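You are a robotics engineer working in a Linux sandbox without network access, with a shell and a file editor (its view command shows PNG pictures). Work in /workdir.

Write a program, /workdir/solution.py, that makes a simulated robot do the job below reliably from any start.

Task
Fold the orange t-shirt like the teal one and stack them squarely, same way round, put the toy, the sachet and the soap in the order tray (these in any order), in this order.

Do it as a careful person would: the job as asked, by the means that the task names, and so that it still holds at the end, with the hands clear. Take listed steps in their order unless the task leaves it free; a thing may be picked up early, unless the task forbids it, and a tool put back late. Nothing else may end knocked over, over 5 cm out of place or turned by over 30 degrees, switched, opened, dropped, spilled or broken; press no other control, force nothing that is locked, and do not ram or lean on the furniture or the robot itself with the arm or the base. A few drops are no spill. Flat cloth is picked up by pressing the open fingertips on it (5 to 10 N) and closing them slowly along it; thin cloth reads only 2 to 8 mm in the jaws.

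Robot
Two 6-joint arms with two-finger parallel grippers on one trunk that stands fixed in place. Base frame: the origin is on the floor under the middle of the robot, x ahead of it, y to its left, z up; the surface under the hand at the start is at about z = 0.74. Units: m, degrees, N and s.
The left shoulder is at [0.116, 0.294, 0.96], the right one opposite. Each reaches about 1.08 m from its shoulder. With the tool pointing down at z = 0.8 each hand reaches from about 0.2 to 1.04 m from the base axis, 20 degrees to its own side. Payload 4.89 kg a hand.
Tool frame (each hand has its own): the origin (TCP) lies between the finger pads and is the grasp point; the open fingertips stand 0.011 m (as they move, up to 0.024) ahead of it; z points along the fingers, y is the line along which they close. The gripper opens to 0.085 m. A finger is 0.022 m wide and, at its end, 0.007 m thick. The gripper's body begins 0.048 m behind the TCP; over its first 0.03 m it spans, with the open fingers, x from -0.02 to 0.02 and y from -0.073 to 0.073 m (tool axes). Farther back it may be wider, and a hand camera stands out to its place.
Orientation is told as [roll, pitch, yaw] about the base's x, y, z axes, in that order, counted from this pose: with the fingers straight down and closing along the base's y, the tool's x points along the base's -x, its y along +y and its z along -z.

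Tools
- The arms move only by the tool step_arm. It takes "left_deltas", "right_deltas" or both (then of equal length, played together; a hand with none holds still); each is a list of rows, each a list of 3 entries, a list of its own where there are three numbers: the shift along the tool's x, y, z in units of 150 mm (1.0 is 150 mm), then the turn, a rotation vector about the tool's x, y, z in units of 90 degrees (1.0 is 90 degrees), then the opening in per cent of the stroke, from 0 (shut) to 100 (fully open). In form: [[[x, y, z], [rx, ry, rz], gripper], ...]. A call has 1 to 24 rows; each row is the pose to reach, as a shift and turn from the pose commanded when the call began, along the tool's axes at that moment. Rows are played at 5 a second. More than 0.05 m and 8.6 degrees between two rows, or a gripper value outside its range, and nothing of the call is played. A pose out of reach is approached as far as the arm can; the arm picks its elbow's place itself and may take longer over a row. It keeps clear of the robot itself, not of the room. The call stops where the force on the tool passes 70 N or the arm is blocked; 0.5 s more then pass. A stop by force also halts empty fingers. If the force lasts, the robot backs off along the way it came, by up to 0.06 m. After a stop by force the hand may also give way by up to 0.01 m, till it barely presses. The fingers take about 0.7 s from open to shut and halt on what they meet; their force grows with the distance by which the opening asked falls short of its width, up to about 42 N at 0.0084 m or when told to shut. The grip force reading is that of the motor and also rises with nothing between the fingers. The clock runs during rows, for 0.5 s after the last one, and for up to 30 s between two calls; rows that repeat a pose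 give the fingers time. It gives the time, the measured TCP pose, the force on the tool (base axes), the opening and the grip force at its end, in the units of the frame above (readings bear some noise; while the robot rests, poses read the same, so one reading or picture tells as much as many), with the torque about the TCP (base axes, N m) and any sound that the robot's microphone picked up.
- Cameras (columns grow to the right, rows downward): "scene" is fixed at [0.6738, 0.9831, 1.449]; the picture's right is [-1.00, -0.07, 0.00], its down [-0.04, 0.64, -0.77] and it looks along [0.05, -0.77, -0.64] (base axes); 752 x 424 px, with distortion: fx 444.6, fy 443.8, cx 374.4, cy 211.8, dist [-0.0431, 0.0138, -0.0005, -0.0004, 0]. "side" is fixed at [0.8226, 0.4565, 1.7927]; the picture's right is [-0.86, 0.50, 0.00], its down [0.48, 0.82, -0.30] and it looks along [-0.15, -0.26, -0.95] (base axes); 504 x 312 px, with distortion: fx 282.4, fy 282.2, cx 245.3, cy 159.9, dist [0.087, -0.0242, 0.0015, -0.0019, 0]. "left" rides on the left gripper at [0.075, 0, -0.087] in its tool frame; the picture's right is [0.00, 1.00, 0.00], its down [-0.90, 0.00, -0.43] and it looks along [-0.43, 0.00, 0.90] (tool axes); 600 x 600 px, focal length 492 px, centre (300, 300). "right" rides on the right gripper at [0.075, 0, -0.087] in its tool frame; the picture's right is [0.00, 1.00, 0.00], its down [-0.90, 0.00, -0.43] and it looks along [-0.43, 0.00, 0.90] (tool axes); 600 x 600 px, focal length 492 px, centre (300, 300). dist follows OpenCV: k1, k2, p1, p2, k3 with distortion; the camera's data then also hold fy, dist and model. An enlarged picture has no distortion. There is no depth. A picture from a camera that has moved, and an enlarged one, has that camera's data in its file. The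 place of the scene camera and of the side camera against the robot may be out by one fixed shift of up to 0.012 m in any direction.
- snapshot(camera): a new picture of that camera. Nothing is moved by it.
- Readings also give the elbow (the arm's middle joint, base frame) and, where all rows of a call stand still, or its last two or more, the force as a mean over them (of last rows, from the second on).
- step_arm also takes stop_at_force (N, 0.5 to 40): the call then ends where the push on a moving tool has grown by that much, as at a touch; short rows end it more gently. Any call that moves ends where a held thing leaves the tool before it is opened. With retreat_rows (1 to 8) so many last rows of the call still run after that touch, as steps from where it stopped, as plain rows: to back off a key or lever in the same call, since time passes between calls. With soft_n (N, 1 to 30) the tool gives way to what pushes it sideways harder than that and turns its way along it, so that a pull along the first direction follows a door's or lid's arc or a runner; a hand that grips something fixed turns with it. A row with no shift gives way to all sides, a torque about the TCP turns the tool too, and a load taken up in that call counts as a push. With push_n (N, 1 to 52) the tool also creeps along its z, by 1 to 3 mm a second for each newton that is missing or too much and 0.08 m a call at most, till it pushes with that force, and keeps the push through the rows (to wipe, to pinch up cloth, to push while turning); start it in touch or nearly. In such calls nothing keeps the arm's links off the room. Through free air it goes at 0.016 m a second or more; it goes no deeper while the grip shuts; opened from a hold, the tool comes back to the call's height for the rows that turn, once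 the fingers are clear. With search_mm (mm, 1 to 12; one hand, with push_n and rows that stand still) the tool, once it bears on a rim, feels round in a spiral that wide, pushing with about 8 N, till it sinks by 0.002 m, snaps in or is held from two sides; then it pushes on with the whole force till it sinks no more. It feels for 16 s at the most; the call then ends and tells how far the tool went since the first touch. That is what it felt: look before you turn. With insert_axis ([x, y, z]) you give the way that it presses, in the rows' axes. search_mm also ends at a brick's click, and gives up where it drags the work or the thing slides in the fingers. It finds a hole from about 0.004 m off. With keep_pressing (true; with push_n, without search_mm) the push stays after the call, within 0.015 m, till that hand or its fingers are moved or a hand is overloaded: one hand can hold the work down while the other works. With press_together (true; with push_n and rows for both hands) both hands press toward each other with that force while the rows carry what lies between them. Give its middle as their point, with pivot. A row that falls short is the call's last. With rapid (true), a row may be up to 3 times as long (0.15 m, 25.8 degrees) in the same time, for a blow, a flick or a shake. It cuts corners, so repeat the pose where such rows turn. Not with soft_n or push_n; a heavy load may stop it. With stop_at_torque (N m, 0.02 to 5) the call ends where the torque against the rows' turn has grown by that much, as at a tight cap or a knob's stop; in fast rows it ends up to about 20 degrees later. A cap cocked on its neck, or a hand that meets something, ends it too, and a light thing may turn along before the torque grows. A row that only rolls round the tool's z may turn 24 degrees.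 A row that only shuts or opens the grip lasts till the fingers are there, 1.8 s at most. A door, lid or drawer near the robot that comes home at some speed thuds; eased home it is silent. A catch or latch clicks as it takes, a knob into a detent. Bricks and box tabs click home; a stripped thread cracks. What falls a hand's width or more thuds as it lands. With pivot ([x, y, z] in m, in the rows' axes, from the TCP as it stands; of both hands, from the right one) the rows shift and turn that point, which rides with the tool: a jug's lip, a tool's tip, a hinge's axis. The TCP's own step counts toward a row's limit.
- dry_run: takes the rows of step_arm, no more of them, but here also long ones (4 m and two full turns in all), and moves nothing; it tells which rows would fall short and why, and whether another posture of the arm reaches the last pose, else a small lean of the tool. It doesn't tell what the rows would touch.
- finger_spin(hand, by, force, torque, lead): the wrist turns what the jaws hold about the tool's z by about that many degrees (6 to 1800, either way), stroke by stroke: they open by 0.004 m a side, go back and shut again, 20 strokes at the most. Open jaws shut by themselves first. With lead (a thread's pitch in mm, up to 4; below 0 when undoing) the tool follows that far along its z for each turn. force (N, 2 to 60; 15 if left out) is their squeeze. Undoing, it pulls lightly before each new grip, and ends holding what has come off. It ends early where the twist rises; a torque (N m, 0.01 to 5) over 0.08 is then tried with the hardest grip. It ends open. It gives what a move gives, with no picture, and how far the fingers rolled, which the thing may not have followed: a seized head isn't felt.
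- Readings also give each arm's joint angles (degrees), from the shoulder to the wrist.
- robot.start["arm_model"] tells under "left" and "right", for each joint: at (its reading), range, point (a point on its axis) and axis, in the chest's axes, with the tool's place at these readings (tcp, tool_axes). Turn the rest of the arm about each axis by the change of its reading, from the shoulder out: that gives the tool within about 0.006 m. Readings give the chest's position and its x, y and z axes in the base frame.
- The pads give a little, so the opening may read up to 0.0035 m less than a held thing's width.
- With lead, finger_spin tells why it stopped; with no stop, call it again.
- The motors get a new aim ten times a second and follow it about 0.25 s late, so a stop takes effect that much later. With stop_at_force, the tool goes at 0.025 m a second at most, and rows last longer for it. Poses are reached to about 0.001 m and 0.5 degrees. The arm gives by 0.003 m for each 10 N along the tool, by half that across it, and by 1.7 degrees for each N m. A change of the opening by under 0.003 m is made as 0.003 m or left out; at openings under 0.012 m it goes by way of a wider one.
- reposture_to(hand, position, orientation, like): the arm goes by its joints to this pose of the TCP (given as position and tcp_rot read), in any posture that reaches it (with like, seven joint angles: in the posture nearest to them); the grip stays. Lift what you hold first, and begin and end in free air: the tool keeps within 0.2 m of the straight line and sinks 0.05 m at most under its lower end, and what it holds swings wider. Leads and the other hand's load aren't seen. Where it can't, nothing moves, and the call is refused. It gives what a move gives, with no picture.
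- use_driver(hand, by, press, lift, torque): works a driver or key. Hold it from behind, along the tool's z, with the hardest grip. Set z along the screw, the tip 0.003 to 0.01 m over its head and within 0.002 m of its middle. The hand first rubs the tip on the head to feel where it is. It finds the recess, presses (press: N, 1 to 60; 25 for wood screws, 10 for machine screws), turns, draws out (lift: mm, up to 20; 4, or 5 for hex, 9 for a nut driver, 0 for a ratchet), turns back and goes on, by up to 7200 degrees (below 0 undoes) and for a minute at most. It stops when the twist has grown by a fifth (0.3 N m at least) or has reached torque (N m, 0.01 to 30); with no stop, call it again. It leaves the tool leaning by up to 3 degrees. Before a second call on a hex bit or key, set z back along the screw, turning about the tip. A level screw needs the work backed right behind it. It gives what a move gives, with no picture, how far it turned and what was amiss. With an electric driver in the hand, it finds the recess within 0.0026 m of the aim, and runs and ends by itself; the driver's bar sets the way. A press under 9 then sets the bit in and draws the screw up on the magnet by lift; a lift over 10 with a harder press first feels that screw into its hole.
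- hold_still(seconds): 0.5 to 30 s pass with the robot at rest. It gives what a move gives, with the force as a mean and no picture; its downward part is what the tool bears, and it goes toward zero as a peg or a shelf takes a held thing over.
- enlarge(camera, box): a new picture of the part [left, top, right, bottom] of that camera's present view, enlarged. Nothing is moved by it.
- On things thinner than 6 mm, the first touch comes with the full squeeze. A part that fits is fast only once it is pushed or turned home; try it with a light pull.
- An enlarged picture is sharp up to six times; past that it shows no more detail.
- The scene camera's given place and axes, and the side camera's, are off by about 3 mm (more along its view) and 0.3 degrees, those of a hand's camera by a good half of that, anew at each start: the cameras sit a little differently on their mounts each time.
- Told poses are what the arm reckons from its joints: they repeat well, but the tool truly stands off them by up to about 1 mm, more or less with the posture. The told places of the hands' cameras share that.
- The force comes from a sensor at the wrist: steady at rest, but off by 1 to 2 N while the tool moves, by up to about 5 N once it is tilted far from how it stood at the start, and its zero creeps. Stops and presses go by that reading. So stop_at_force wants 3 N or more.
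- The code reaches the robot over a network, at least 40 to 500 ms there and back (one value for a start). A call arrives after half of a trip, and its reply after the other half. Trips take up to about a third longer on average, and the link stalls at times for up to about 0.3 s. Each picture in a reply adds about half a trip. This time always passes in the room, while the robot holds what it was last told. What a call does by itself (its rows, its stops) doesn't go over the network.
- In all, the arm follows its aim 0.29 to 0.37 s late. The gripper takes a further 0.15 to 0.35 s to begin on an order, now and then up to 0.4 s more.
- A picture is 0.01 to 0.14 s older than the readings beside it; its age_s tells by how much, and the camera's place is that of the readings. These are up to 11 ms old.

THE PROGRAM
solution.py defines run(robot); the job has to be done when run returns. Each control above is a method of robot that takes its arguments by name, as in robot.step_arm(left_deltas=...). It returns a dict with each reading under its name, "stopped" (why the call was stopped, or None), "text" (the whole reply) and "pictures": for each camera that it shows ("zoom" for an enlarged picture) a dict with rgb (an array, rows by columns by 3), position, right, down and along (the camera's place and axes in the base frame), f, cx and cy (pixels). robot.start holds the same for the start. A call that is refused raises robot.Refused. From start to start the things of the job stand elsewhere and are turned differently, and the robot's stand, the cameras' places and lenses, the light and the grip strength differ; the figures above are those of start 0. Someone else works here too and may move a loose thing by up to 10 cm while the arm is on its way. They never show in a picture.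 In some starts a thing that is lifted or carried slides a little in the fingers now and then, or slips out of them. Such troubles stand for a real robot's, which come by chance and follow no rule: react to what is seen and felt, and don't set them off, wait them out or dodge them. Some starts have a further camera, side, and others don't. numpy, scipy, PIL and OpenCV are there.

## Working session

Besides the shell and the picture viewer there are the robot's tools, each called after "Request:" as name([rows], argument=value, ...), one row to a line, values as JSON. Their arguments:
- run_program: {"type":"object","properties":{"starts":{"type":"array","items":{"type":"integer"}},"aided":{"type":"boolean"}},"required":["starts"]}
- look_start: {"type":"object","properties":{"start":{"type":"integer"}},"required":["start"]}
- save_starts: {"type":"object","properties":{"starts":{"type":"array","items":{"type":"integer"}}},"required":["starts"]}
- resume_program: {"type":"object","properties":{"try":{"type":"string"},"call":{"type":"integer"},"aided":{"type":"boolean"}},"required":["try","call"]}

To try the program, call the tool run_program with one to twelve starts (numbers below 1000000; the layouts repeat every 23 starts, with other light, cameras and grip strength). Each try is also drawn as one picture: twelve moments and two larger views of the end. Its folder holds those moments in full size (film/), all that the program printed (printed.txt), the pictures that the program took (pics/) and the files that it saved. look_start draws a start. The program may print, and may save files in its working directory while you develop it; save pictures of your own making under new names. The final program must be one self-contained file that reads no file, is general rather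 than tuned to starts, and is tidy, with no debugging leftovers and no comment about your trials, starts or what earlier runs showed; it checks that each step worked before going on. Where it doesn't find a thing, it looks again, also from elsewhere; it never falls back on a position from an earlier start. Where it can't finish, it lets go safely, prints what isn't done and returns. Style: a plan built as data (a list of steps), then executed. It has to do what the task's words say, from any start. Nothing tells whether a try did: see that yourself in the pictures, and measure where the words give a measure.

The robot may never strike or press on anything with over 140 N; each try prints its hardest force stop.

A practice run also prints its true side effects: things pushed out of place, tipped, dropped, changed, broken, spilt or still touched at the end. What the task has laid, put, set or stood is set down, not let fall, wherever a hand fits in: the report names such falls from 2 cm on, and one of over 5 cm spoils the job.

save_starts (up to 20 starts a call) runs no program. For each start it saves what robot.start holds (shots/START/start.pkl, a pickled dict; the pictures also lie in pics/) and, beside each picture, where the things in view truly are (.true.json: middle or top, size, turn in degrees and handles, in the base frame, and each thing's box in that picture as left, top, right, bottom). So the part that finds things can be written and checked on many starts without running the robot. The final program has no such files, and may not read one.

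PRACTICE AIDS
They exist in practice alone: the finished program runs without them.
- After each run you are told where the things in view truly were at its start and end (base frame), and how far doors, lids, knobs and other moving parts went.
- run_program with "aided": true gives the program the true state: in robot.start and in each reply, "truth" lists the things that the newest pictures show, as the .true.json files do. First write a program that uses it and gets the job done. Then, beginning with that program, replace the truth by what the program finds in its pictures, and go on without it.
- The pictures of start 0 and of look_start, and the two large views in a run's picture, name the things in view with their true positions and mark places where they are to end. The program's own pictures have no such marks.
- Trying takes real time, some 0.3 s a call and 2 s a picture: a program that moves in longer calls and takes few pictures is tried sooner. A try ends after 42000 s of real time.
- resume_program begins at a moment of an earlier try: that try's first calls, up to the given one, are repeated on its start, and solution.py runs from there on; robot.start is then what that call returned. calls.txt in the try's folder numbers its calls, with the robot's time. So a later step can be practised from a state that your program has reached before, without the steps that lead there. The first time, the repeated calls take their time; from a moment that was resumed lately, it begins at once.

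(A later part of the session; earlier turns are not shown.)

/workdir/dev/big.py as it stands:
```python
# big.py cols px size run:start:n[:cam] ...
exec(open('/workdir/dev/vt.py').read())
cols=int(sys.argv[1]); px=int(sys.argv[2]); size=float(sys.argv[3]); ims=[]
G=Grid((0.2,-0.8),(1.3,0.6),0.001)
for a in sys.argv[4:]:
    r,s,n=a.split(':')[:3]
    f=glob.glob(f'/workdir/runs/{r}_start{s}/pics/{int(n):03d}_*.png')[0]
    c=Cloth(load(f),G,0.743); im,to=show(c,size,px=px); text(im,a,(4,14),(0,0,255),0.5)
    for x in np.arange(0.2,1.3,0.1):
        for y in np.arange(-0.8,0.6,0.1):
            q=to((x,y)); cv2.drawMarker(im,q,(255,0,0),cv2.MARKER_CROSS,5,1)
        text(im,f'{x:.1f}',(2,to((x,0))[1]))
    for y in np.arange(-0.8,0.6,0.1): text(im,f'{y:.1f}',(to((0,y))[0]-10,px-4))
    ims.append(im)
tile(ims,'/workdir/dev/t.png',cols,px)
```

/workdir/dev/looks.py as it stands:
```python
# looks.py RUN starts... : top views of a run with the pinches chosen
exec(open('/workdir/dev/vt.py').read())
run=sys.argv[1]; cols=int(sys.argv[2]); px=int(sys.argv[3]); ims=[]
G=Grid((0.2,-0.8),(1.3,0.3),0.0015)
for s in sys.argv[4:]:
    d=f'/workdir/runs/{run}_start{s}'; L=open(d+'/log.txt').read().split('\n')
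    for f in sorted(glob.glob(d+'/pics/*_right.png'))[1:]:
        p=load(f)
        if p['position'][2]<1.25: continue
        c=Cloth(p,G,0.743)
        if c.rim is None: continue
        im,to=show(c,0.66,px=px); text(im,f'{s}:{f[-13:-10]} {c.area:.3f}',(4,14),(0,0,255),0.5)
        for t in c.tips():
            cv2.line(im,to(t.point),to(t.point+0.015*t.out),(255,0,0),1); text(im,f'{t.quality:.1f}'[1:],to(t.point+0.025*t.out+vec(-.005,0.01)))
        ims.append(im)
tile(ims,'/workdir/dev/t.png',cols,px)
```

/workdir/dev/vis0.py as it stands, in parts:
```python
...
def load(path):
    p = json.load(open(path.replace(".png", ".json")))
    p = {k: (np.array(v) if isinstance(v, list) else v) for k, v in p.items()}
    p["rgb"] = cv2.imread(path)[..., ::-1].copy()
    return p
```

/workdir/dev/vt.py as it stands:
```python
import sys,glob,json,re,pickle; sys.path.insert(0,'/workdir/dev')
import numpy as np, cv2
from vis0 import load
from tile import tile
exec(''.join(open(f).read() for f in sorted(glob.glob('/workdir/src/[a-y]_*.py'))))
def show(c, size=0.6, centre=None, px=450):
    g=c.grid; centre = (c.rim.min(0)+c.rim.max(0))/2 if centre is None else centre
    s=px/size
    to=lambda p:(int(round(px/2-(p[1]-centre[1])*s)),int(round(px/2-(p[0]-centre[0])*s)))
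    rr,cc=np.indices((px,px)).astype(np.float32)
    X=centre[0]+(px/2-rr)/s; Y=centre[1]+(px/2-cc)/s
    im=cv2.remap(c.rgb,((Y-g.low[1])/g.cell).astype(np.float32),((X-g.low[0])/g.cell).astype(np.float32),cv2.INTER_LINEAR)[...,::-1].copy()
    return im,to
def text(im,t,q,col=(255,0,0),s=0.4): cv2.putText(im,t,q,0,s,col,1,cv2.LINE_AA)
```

View /workdir/dev/t.png

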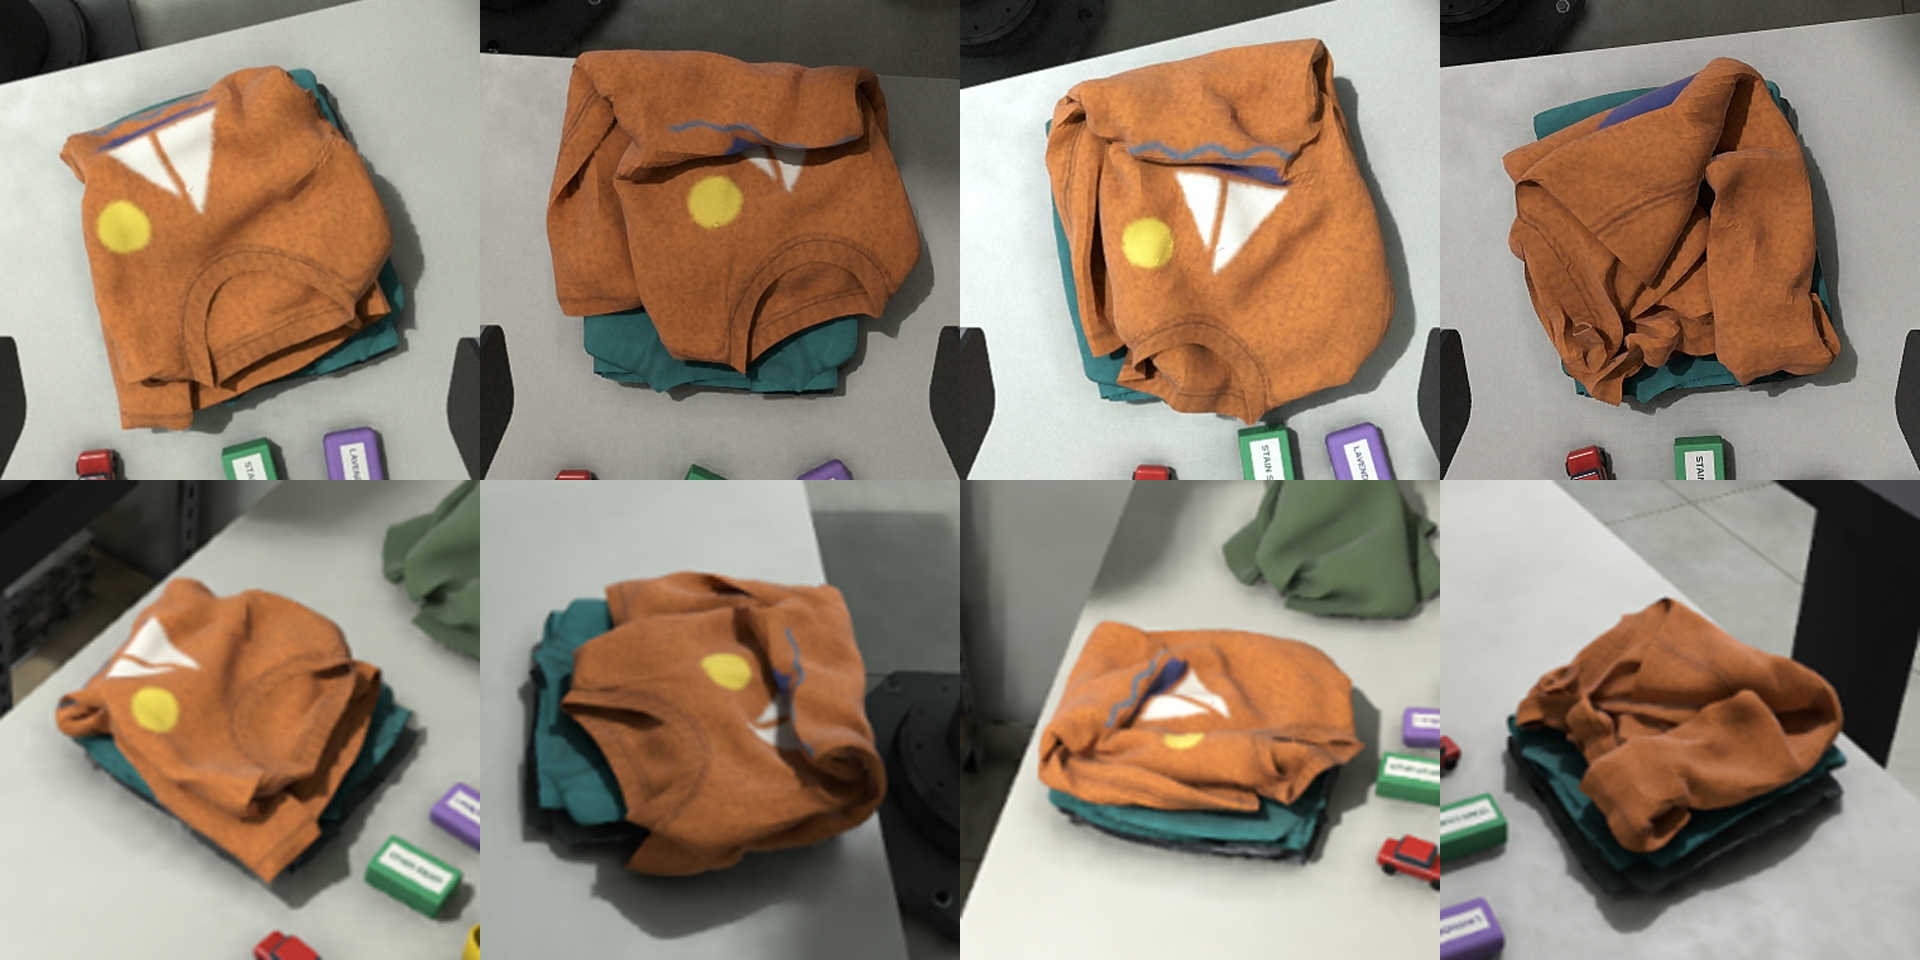

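```bash
cd /workdir; for s in 0 1 5 6 7 8 9 10 11; do echo "== $s"; grep -B1 -E '^LOOK' runs/009_start$s/log.txt | grep TRUTH | tail -4 | sed 's/   TRUTH//; s/, /,/g'; done; python3 - <<'E'
import json,glob
f=glob.glob('/workdir/shots/0/pics/*scene.true.json') or glob.glob('/workdir/shots/0/**/*.true.json',recursive=True)
d=json.load(open(f[0]))
for t in (d if isinstance(d,list) else d['things']):
    if 'shirt' in t['name']: print(t)
E
```

```text
== 0
 [[0.536,0.009,0.742],[0.48,-0.2,0.751],[0.763,-0.268,0.756],[0.913,0.053,0.742]] neck [0.909,-0.233,0.742] open 0.63 top 0.78
 [[0.684,-0.346,0.742],[0.549,-0.316,0.742],[0.48,0.031,0.742],[0.654,0.019,0.751]] neck [0.743,0.084,0.743] open 0.63 top 0.779
 [[0.684,-0.346,0.742],[0.589,-0.321,0.742],[0.727,0.008,0.762],[0.66,0.018,0.751]] neck [0.744,0.085,0.742] open 0.45 top 0.78
 [[0.745,0.034,0.794],[0.67,0.042,0.774],[0.718,0.022,0.763],[0.652,0.024,0.745]] neck [0.732,0.096,0.744] open 0.21 top 0.81
== 1
 [[0.798,-0.453,0.742],[0.896,-0.4,0.757],[0.788,-0.095,0.754],[0.693,-0.106,0.741]] neck [0.944,0.009,0.742] open 0.6 top 0.776
 [[0.847,-0.363,0.748],[0.693,-0.318,0.743],[0.652,0.022,0.741],[0.815,-0.006,0.747]] neck [0.92,0.084,0.742] open 0.64 top 0.776
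 [[0.841,-0.362,0.748],[0.745,-0.329,0.749],[0.892,-0.021,0.761],[0.818,-0.005,0.748]] neck [0.917,0.084,0.742] open 0.46 top 0.78
 [[0.908,0.033,0.756],[0.854,0.039,0.777],[0.895,-0.006,0.757],[0.819,-0.002,0.746]] neck [0.906,0.099,0.742] open 0.25 top 0.799
== 5
 [[0.524,-0.141,0.745],[0.528,-0.386,0.742],[0.877,-0.316,0.744],[0.727,-0.032,0.741]] neck [0.867,-0.042,0.752] open 0.74 top 0.779
 [[0.574,0.076,0.742],[0.766,0.123,0.742],[0.649,-0.217,0.753],[0.488,-0.199,0.743]] neck [0.725,-0.322,0.742] open 0.61 top 0.776
 [[0.652,0.076,0.749],[0.764,0.123,0.742],[0.653,-0.212,0.747],[0.704,-0.207,0.759]] neck [0.724,-0.321,0.742] open 0.43 top 0.796
 [[0.657,0.099,0.749],[0.774,0.137,0.742],[0.674,0.04,0.772],[0.665,-0.04,0.751]] neck [0.71,0.125,0.765] open 0.23 top 0.804
== 6
 [[0.755,-0.288,0.747],[0.545,-0.285,0.75],[0.74,0.029,0.741],[0.915,-0.305,0.749]] neck [0.93,-0.079,0.742] open 0.6 top 0.782
 [[0.611,-0.412,0.742],[0.938,-0.389,0.758],[0.927,0.008,0.763],[0.521,-0.116,0.741]] neck [0.724,0.042,0.742] open 0.89 top 0.767
 [[0.748,-0.343,0.745],[0.651,-0.232,0.766],[0.572,0.018,0.753],[0.736,0.013,0.754]] neck [0.827,0.088,0.742] open 0.57 top 0.782
 [[0.739,-0.342,0.745],[0.679,-0.268,0.765],[0.785,-0.02,0.772],[0.74,0.013,0.753]] neck [0.827,0.088,0.742] open 0.43 top 0.785
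== 7
 [[0.534,0.047,0.742],[0.445,-0.27,0.752],[0.72,-0.239,0.756],[0.895,0.007,0.741]] neck [0.9,-0.272,0.742] open 0.71 top 0.775
 [[0.654,-0.341,0.747],[0.507,-0.314,0.742],[0.496,0.063,0.744],[0.646,0.006,0.748]] neck [0.761,0.097,0.742] open 0.66 top 0.776
 [[0.648,-0.342,0.747],[0.567,-0.318,0.76],[0.723,0.008,0.777],[0.651,0.0,0.746]] neck [0.759,0.096,0.742] open 0.46 top 0.79
 [[0.642,-0.348,0.747],[0.565,-0.319,0.748],[0.576,-0.292,0.754],[0.606,-0.283,0.772]] neck [0.654,-0.309,0.773] open 0.22 top 0.798
== 8
 [[0.573,0.0,0.744],[0.755,0.086,0.742],[0.735,-0.229,0.748],[0.556,-0.298,0.75]] neck [0.828,-0.365,0.743] open 0.71 top 0.78
 [[0.536,0.043,0.747],[0.45,-0.232,0.742],[0.693,-0.266,0.752],[0.867,0.041,0.751]] neck [0.879,-0.252,0.758] open 0.79 top 0.773
 [[0.67,-0.342,0.758],[0.512,-0.308,0.742],[0.495,0.051,0.742],[0.643,0.044,0.757]] neck [0.763,0.1,0.742] open 0.65 top 0.788
 [[0.415,-0.205,0.744],[0.547,0.041,0.741],[0.931,-0.019,0.746],[0.666,-0.319,0.751]] neck [0.894,-0.283,0.742] open 0.8 top 0.769
== 9
 [[0.561,0.027,0.742],[0.49,-0.255,0.742],[0.748,-0.255,0.754],[0.928,0.05,0.741]] neck [0.957,-0.228,0.742] open 0.73 top 0.767
 [[0.708,-0.347,0.751],[0.614,-0.332,0.742],[0.5,0.02,0.742],[0.679,0.014,0.745]] neck [0.764,0.087,0.742] open 0.61 top 0.779
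 [[0.697,-0.352,0.751],[0.59,-0.331,0.742],[0.774,-0.029,0.769],[0.698,0.02,0.756]] neck [0.765,0.088,0.742] open 0.45 top 0.778
 [[0.796,0.065,0.774],[0.718,0.053,0.758],[0.778,-0.012,0.762],[0.702,0.029,0.75]] neck [0.767,0.097,0.742] open 0.24 top 0.792
== 10
 [[0.927,-0.402,0.746],[0.88,-0.333,0.746],[0.759,-0.085,0.758],[0.67,-0.117,0.747]] neck [0.917,0.02,0.742] open 0.45 top 0.783
 [[0.594,0.049,0.742],[0.52,-0.265,0.742],[0.789,-0.249,0.753],[0.982,0.059,0.743]] neck [1.002,-0.224,0.742] open 0.77 top 0.773
 [[0.749,-0.347,0.753],[0.667,-0.317,0.742],[0.58,0.005,0.741],[0.732,0.021,0.745]] neck [0.817,0.088,0.742] open 0.66 top 0.775
 [[0.746,-0.348,0.752],[0.673,-0.323,0.742],[0.798,-0.033,0.765],[0.738,0.019,0.755]] neck [0.814,0.088,0.742] open 0.46 top 0.778
== 11
 [[0.547,0.037,0.742],[0.466,-0.273,0.742],[0.742,-0.246,0.749],[0.933,0.037,0.746]] neck [0.938,-0.252,0.742] open 0.75 top 0.774
 [[0.705,-0.349,0.75],[0.594,-0.319,0.742],[0.501,0.037,0.741],[0.67,0.018,0.755]] neck [0.768,0.084,0.742] open 0.61 top 0.781
 [[0.699,-0.351,0.755],[0.576,-0.32,0.742],[0.756,0.011,0.768],[0.675,0.018,0.755]] neck [0.768,0.085,0.742] open 0.47 top 0.78
 [[0.784,0.123,0.763],[0.687,0.061,0.763],[0.765,0.037,0.756],[0.679,0.03,0.75]] neck [0.772,0.1,0.742] open 0.24 top 0.789
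{'name': 'orange t-shirt', 'centre': [0.605, 0.025, 0.765], 'corners': [[0.502, -0.037, 0.752], [0.597, -0.086, 0.756], [0.728, 0.11, 0.744], [0.606, 0.152, 0.756]], 'top_z': 0.824, 'own_corners': [[0.521, 0.04, 0.742], [0.597, -0.007, 0.754], [0.602, 0.127, 0.741], [0.576, -0.044, 0.741]], 'lies_open': 0.19, 'neck': [0.686, 0.099, 0.743], 'box': [375, 153, 461, 215]}
{'name': 'folded teal t-shirt', 'centre': [0.56, 0.447, 0.771], 'size': [0.215, 0.244, 0.021], 'yaw': -87.0, 'tilt': 0, 'foot_top_z': [0.761, 0.781], 'box': [389, 265, 519, 358]}
{'name': 'folded grey t-shirt', 'centre': [0.565, 0.454, 0.75], 'size': [0.215, 0.244, 0.021], 'yaw': -90.0, 'tilt': 0, 'foot_top_z': [0.74, 0.761], 'box': [385, 283, 513, 365]}
```

```bash
cd /workdir; python3 dev/big.py 3 560 0.58 009:7:57 009:7:68 009:7:79 009:10:57 009:10:68 009:8:58 009:6:56 009:6:67 009:11:58 2>&1 | tail -3; for s in 7 10 8 6; do ls runs/009_start$s/pics | grep right.png | tr '\n' ' '; echo; done
```

```text
    f=glob.glob(f'/workdir/runs/{r}_start{s}/pics/{int(n):03d}_*.png')[0]
      ~~~~~~~~~~~~~~~~~~~~~~~~~~~~~~~~~~~~~~~~~~~~~~~~~~~~~~~~~~~~~~~~^^^
IndexError: list index out of range
000_right.png 008_right.png 011_right.png 014_right.png 025_right.png 030_right.png 041_right.png 044_right.png 057_right.png 061_right.png 069_right.png 072_right.png 080_right.png 
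000_right.png 008_right.png 010_right.png 015_right.png 026_right.png 031_right.png 043_right.png 048_right.png 060_right.png 064_right.png 072_right.png 
000_right.png 008_right.png 010_right.png 014_right.png 025_right.png 027_right.png 031_right.png 042_right.png 046_right.png 057_right.png 061_right.png 073_right.png 077_right.png 088_right.png 
000_right.png 008_right.png 011_right.png 014_right.png 025_right.png 029_right.png 040_right.png 043_right.png 056_right.png 060_right.png 068_right.png 071_right.png 
```

```bash
cd /workdir; python3 dev/big.py 3 520 0.58 009:7:57 009:7:69 009:7:80 009:10:60 009:10:72 009:8:73 009:6:40 009:6:56 009:6:68
```

```text
(no output)
```

View /workdir/dev/t.png

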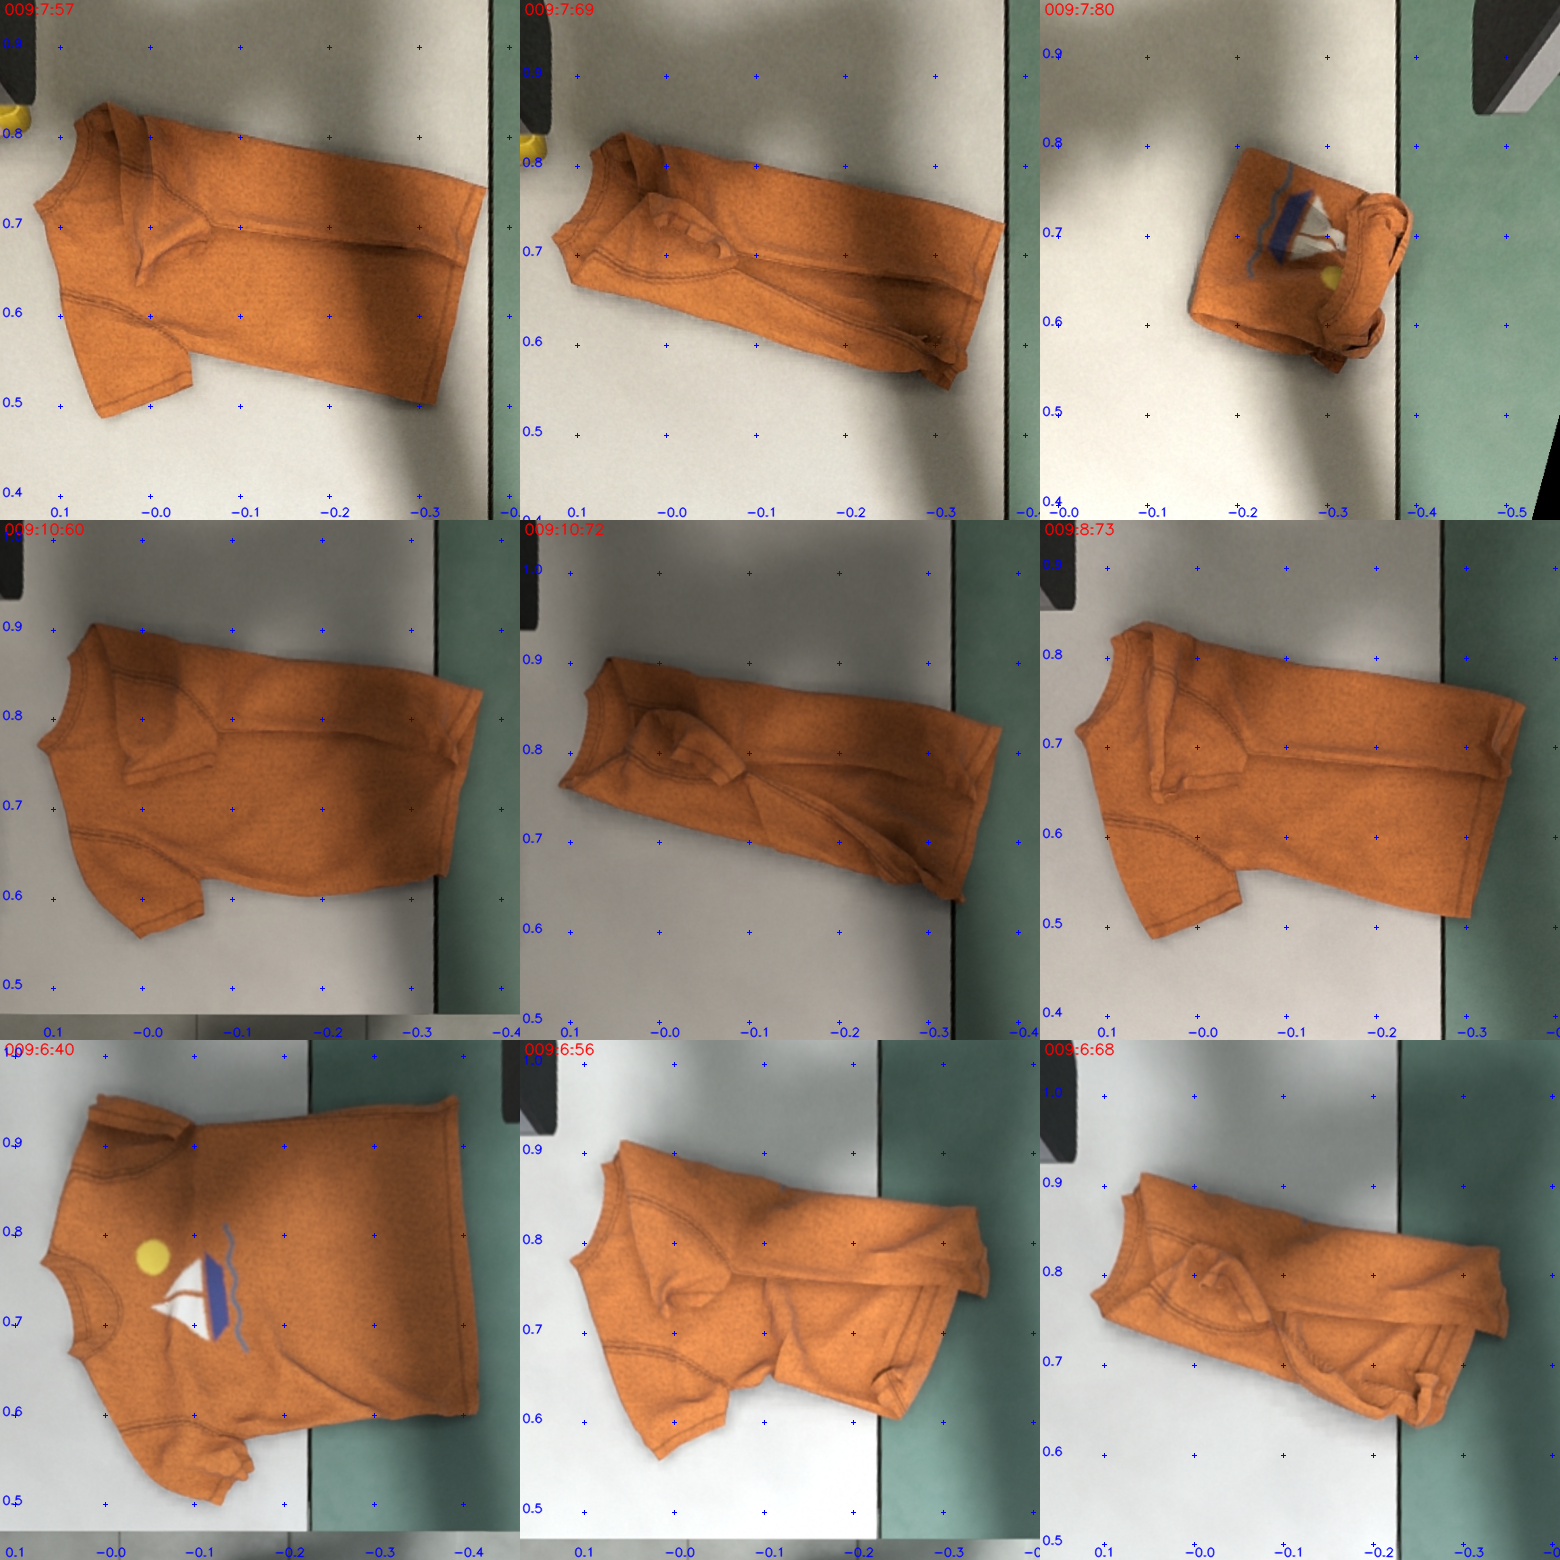

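```bash
cd /workdir; python3 dev/looks.py 009 6 290 2 3 8; grep -n -B3 -A3 'fell short\|did not get' runs/009_start0/log.txt | cut -c1-330 | head -20;  grep -n -m1 -B4 -A1 'did not get' runs/009_start4/log.txt | cut -c1-330; grep -B6 'TROUBLE' runs/009_start6/log.txt | cut -c1-300
```

```text
38-   TRUTH [[0.787, -0.422, 0.742], [0.79, -0.402, 0.767], [0.68, -0.079, 0.748], [0.604, -0.124, 0.743]] neck [0.856, 0.0, 0.742] open 0.46 top 0.785
39-[24] 4r t=50.7 real=342 l [0.615,-0.136,0.767] [0,0,-4] F[-0.4,0.1,4.8] w0.004 g7.3 | r [0.876,0.017,0.766] [0,-10,73] F[0.4,0.0,0.0] w0.0023 g41.8  
40-[25] 21r t=52.3 real=108 l [0.613,-0.135,0.827] [0,0,24] F[-0.7,0.9,-0.5] w0.004 g8.0 | r [0.874,0.019,0.83] [0,-8,38] F[0.6,0.1,-0.6] w0.0023 g41.9  ['left hand out of reach,approached as far as the arm can: row 4 (row 4: the arm would meet the other arm; short by 0.015 m and 7.0 degrees)','right hand out of reach,approached
41:TROUBLE the hands were stopped (the arm fell short)
42-[26] 14r t=54.1 real=124 l [0.585,-0.111,0.935] [0,0,24] F[0.0,0.5,0.0] w0.004 g7.8 | r [0.799,-0.042,0.936] [0,-7,38] F[1.1,-0.1,-0.4] w0.0023 g41.4  ['left hand out of reach,approached as far as the arm can: row 5 (row 5: the arm would meet the other arm; short by 0.01 m and 0.0 degrees)','right hand out of reach,approached
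43-[27] 1r t=55.8 real=73 l [0.585,-0.111,0.934] [0,0,24] F[0.0,0.1,0.3] w0.0512 g0.0 | r [0.799,-0.042,0.935] [0,-7,38] F[0.7,0.0,0.1] w0.0512 g0.1  
44-[28] 2r t=57.0 real=4 l [0.585,-0.111,0.985] [0,0,24] F[0.0,0.2,-0.4] w0.0512 g0.1 | r [0.799,-0.042,0.985] [0,-7,38] F[0.8,-0.1,-1.0] w0.0508 g0.0  
32-LOOK area 0.086 print 0.0
33-tips [([0.63, -0.238], 99, 0.74), ([0.743, -0.412], 109, 0.65), ([0.824, -0.437], 118, 0.26), ([0.9, -0.375], 131, 0.05), ([0.874, 0.001], 56, 0.69), ([0.779, -0.018], 122, 0.05), ([0.577, -0.159], 108, 0.62)]
34-HOLD shoulders left [[0.577, -0.159], [0.874, 0.001]] [-3, 76]
35-[21] 8r t=44.6 real=8 l [0.589,-0.154,0.897] [0,0,-3] F[-0.1,-0.2,0.1] w0.0345 g0.0 | r [0.868,-0.01,0.892] [0,0,76] F[0.0,-0.8,0.2] w0.0345 g0.0  ['left hand out of reach,approached as far as the arm can: row 7 (row 7: the arm would meet the other arm; short by 0.007 m and 0.0 degrees)']
36:TROUBLE the hands did not get to the shirt
37-[22] 1r t=46.0 real=3 l [0.589,-0.154,0.897] [0,0,-3] F[0.1,0.0,0.1] w0.0516 g0.1 | r [0.868,-0.01,0.892] [0,0,76] F[-0.3,-0.7,0.1] w0.0516 g0.1  
[54] 8r t=115.1 real=8 l [0.648,-0.263,0.834] [0,-15,33] F[0.7,-1.1,0.7] w0.0495 g0.0 | r [0.814,-0.32,0.832] [0,0,-56] F[-0.6,-0.7,0.2] w0.0495 g0.1  
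[55] snapshot left t=None real=1
[56] snapshot right t=None real=2
   TRUTH [[0.739, -0.342, 0.745], [0.679, -0.268, 0.765], [0.785, -0.02, 0.772], [0.74, 0.013, 0.753]] neck [0.827, 0.088, 0.742] open 0.43 top 0.785
[57] 4r t=122.9 real=363 l [0.648,-0.263,0.768] [0,-15,33] F[-0.4,0.1,9.7] w0.0063 g12.6 | r [0.814,-0.323,0.767] [0,0,-57] F[-3.1,-2.3,8.6] w0.0072 g19.6  
[58] 20r t=128.2 real=288 l [0.743,0.053,0.77] [-59,-6,58] F[1.3,-1.4,2.6] w0.0048 g31.4 | r [0.888,0.044,0.781] [11,-5,-36] F[-0.5,-0.6,2.4] w0.0069 g18.5 STOP stopped in row 20 (left hand): the arm was blocked (forearm on something outside); the com 
TROUBLE the hands were stopped (stopped in row 20 (left hand): the arm was blocked (forearm on something outside); the commanded pose is now the measured one)
```

View /workdir/dev/t.png

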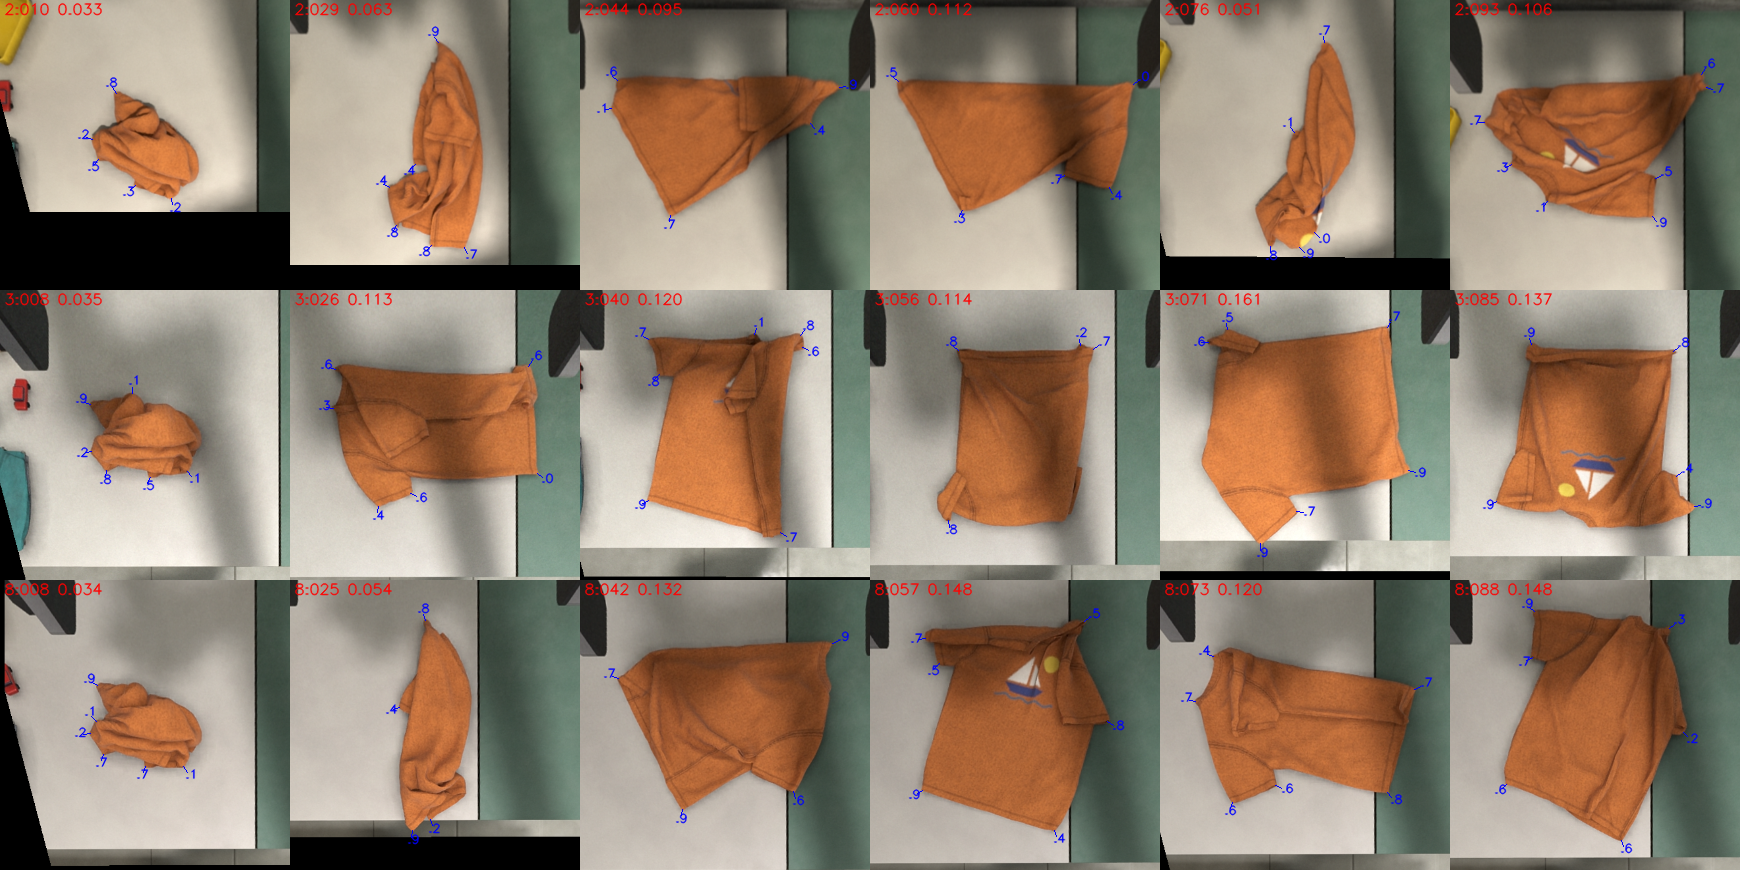

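```bash
cd /workdir; for s in 0 1 2 3 4 5 6 7 8 9 10 11; do echo -n "$s: "; grep -m1 -E '^\[[0-9]+\] 4r.*w0.00' runs/009_start$s/log.txt | cut -c1-200 | sed 's/real=[0-9]*//'; grep -m1 -B1 -E '^\[[0-9]+\] 4r.*w0.00' runs/009_start$s/log.txt | head -1 | cut -c1-70; done; python3 - <<'E'
import pickle,numpy as np
s=pickle.load(open('/workdir/shots/0/start.pkl','rb'))
for h in ('left','right'):
    m=s['arm_model'][h]
    print(h,{k:v for k,v in m.items() if k!='joints'})
    for j in m['joints']: print('  ',j)
E
sed -n 1,200p dev/mock.py
```

```text
0: [13] 4r t=21.2  l [0.715,0.11,0.765] [0,0,-130] F[-1.0,0.9,2.8] w0.004 g41.9 | r [0.533,0.042,0.768] [0,-5,-39] F[1.2,1.4,7.1] w0.0057 g6.3  
   TRUTH [[0.521, 0.04, 0.742], [0.597, -0.007, 0.754], [0.602, 0.127,
1: [13] 4r t=23.2  l [0.856,0.042,0.765] [0,0,-118] F[0.1,-0.1,2.4] w0.0032 g44.0 | r [0.695,-0.064,0.768] [0,0,-28] F[-1.2,0.5,7.5] w0.004 g14.9  
   TRUTH [[0.684, -0.07, 0.742], [0.769, -0.1, 0.754], [0.744, 0.032, 
2: [15] 4r t=22.1  l [0.587,-0.011,0.765] [0,0,-140] F[0.2,-0.5,1.4] w0.0044 g6.3 | r [0.4,-0.056,0.77] [1,0,-50] F[1.2,1.5,12.9] w0.0057 g13.3  
   TRUTH [[0.386, -0.056, 0.742], [0.456, -0.113, 0.754], [0.478, 0.02
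3: [13] 4r t=19.6  l [0.88,0.041,0.766] [0,0,-113] F[0.2,-0.7,3.0] w0.0035 g38.0 | r [0.736,-0.081,0.769] [0,0,-22] F[-1.5,0.9,9.0] w0.0032 g17.0  
   TRUTH [[0.724, -0.09, 0.742], [0.811, -0.109, 0.754], [0.771, 0.019
4: [13] 4r t=20.6  l [0.749,-0.047,0.766] [0,0,-135] F[-0.1,-0.5,2.7] w0.0033 g43.7 | r [0.572,-0.116,0.769] [0,0,-40] F[0.9,1.1,9.1] w0.0069 g7.6  
   TRUTH [[0.556, -0.118, 0.742], [0.632, -0.166, 0.754], [0.637, -0.0
5: [15] 4r t=22.7  l [0.678,-0.054,0.766] [0,0,-140] F[-0.2,-0.2,2.7] w0.0056 g4.7 | r [0.488,-0.085,0.768] [0,-5,-50] F[0.7,-0.1,7.7] w0.0048 g5.4  
   TRUTH [[0.476, -0.085, 0.742], [0.542, -0.146, 0.754], [0.572, -0.0
6: [13] 4r t=19.6  l [0.777,0.156,0.766] [0,0,-96] F[0.2,-0.7,1.5] w0.0036 g31.7 | r [0.759,-0.085,0.77] [0,0,78] F[-0.3,0.5,10.2] w0.0072 g28.3  
   TRUTH [[0.661, -0.013, 0.742], [0.751, -0.008, 0.754], [0.678, 0.10
7: [13] 4r t=21.0  l [0.647,-0.032,0.765] [0,0,-110] F[0.3,-0.3,3.1] w0.0032 g43.8 | r [0.502,-0.164,0.768] [0,0,-20] F[-0.1,1.3,10.1] w0.0032 g43.3  
   TRUTH [[0.492, -0.169, 0.742], [0.581, -0.185, 0.754], [0.537, -0.0
8: [13] 4r t=22.1  l [0.734,0.071,0.766] [0,0,-118] F[-0.3,-0.3,2.5] w0.0061 g2.5 | r [0.569,-0.029,0.769] [0,0,-29] F[0.3,2.0,10.2] w0.0082 g4.2  
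   TRUTH [[0.557, -0.035, 0.742], [0.641, -0.066, 0.754], [0.62, 0.066
9: [13] 4r t=19.1  l [0.799,0.043,0.765] [0,0,-117] F[-0.1,0.2,0.7] w0.003 g32.4 | r [0.638,-0.062,0.77] [1,0,-28] F[0.8,1.4,13.4] w0.0049 g21.5  
   TRUTH [[0.621, -0.066, 0.742], [0.705, -0.097, 0.754], [0.683, 0.03
10: [14] 4r t=23.2  l [0.85,0.06,0.766] [0,0,-138] F[0.4,-0.6,3.2] w0.0032 g33.0 | r [0.665,0.0,0.768] [0,-10,-44] F[-0.6,1.0,4.7] w0.006 g5.2  
   TRUTH [[0.654, -0.003, 0.742], [0.728, -0.054, 0.754], [0.74, 0.079
11: [14] 4r t=18.0  l [0.789,0.075,0.766] [0,0,-140] F[0.6,-1.0,2.6] w0.0036 g32.8 | r [0.6,0.033,0.768] [0,-10,-48] F[0.5,-0.4,4.6] w0.0028 g32.7  
   TRUTH [[0.589, 0.029, 0.742], [0.659, -0.028, 0.754], [0.681, 0.105
left {'at': [-23.74, -9.37, 0.0, 116.29, 106.94, 90.0, -23.73], 'range': [[-170.0, 170.0], [-95.0, 112.0], [0.0, 0.0], [2.0, 164.0], [-66.0, 273.0], [-170.0, 170.0], [-175.0, 175.0]], 'point': [[0.06, 0.42, 0.0], [0.1156, 0.2937, 0.0], [0.1156, 0.2937, 0.0], [-0.0005, 0.3857, 0.4193], [0.3428, 0.5367, 0.3053], [0.3939, 0.4205, 0.3053], [0.4855, 0.4608, 0.2053]], 'axis': [[0.0, 0.0, -1.0], [-0.4027, 0.9153, 0.0], [0.0, 0.0, 0.0], [-0.4027, 0.9153, 0.0], [0.4027, -0.9153, 0.0], [0.9153, 0.4027, 0.0004], [-0.0004, -0.0001, 1.0]], 'slides': [False, False, False, False, False, False, False], 'tcp': [0.4855, 0.4608, 0.0633], 'tool_axes': [[-1.0, -0.0003, -0.0004], [-0.0003, 1.0, 0.0001], [0.0004, 0.0001, -1.0]]}
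"""kinematic stand-in for the robot; pictures come from a callback"""
import sys,os,pickle,json,glob,numpy as np
from scipy.spatial.transform import Rotation as Ro
sys.path.insert(0,'/workdir/dev'); from vis0 import load
DOWN=np.diag([-1.,1,-1])
class Mock:
    class Refused(Exception): pass
    def __init__(s,start,pic,ns):
        s.start=pickle.load(open(f'/workdir/shots/{start}/start.pkl','rb')); s.pic=pic; s.ns=ns
        th={}
        for f in glob.glob(f'/workdir/shots/{start}/pics/*.true.json'):
            for t in json.load(open(f))['things']: th[t['name']]=t
        s.start['truth']=list(th.values()); s.t=0
        s.p={h:np.array(s.start[h+'_position']) for h in('left','right')}
        s.a={h:Ro.from_euler('xyz',s.start[h+'_tcp_rot'],degrees=True).as_matrix()@DOWN for h in s.p}
        s.o={h:100 for h in s.p}
    def reply(s,**k):
        r=dict(stopped=None,text='',t=round(s.t,1),pictures={},truth=s.start['truth']); r.update(k)
        for h in s.p:
            r[h+'_position']=s.p[h].round(4).tolist(); r[h+'_tcp_rot']=Ro.from_matrix(s.a[h]@DOWN).as_euler('xyz',degrees=True).tolist()
            r[h+'_width']=max(0.004,round(s.o[h]*0.00085,4)); r[h+'_contact_force']=[0,0,0]; r[h+'_grasp_force']=0
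        return r
    def dry_run(s,**k): return s.reply()
    def hold_still(s,seconds): s.t+=seconds; return s.reply()
    def step_arm(s,left_deltas=None,right_deltas=None,rapid=False,stop_at_force=None,**k):
        D={h:d for h,d in(('left',left_deltas),('right',right_deltas)) if d}
        n=len(list(D.values())[0]); assert 1<=n<=24 and all(len(d)==n for d in D.values())
        p0={h:s.p[h].copy() for h in D}; a0={h:s.a[h].copy() for h in D}; warn=[]; stopped=None
        for i in range(n):
            for h,d in D.items():
                p=p0[h]+a0[h]@np.array(d[i][0])*0.15; a=a0[h]@Ro.from_rotvec(np.array(d[i][1])*90,degrees=True).as_matrix()
                m=3 if rapid else 1
                assert np.linalg.norm(p-s.p[h])<=0.05*m and np.degrees(Ro.from_matrix(s.a[h].T@a).magnitude())<=8.6*m,('row too long',h,i)
                s.p[h],s.a[h],s.o[h]=p,a,d[i][2]
                st,cl,ro=s.ns['arm_shape'](h,p,a)
                if st>0.815 or st<0.2 or abs(ro)>172 or cl<0.3: warn.append(f'REACH {h} row {i} {st:.3f} {cl:.2f} {ro:.0f}')
            g=s.ns['gap_between'](*[(s.p[h],s.a[h],s.o[h]) for h in('left','right')])
            if g<0.01: warn.append(f'GAP row {i} {g:.3f}')
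            if stop_at_force and len(D)==2 and np.linalg.norm(s.p['left']-s.p['right'])>getattr(s,'taut',0.44): stopped='force'; break
        s.t+=0.2*n+0.8
        return s.reply(text='\n'.join(warn[:3]),stopped=stopped)
    def snapshot(s,camera):
        s.t+=0.3
        return s.reply(pictures={camera:s.pic(s,camera)})
def setup(start):
    d=f'/tmp/mock/000_start{start}'; os.makedirs(d,exist_ok=True); os.chdir(d)
    if os.path.exists('log.txt'): os.remove('log.txt')
    ns={}; exec(compile(open('/workdir/solution.py').read(),'solution.py','exec'),ns); return nsTraceback (most recent call last):
  File "<stdin>", line 6, in <module>
KeyError: 'joints'
```

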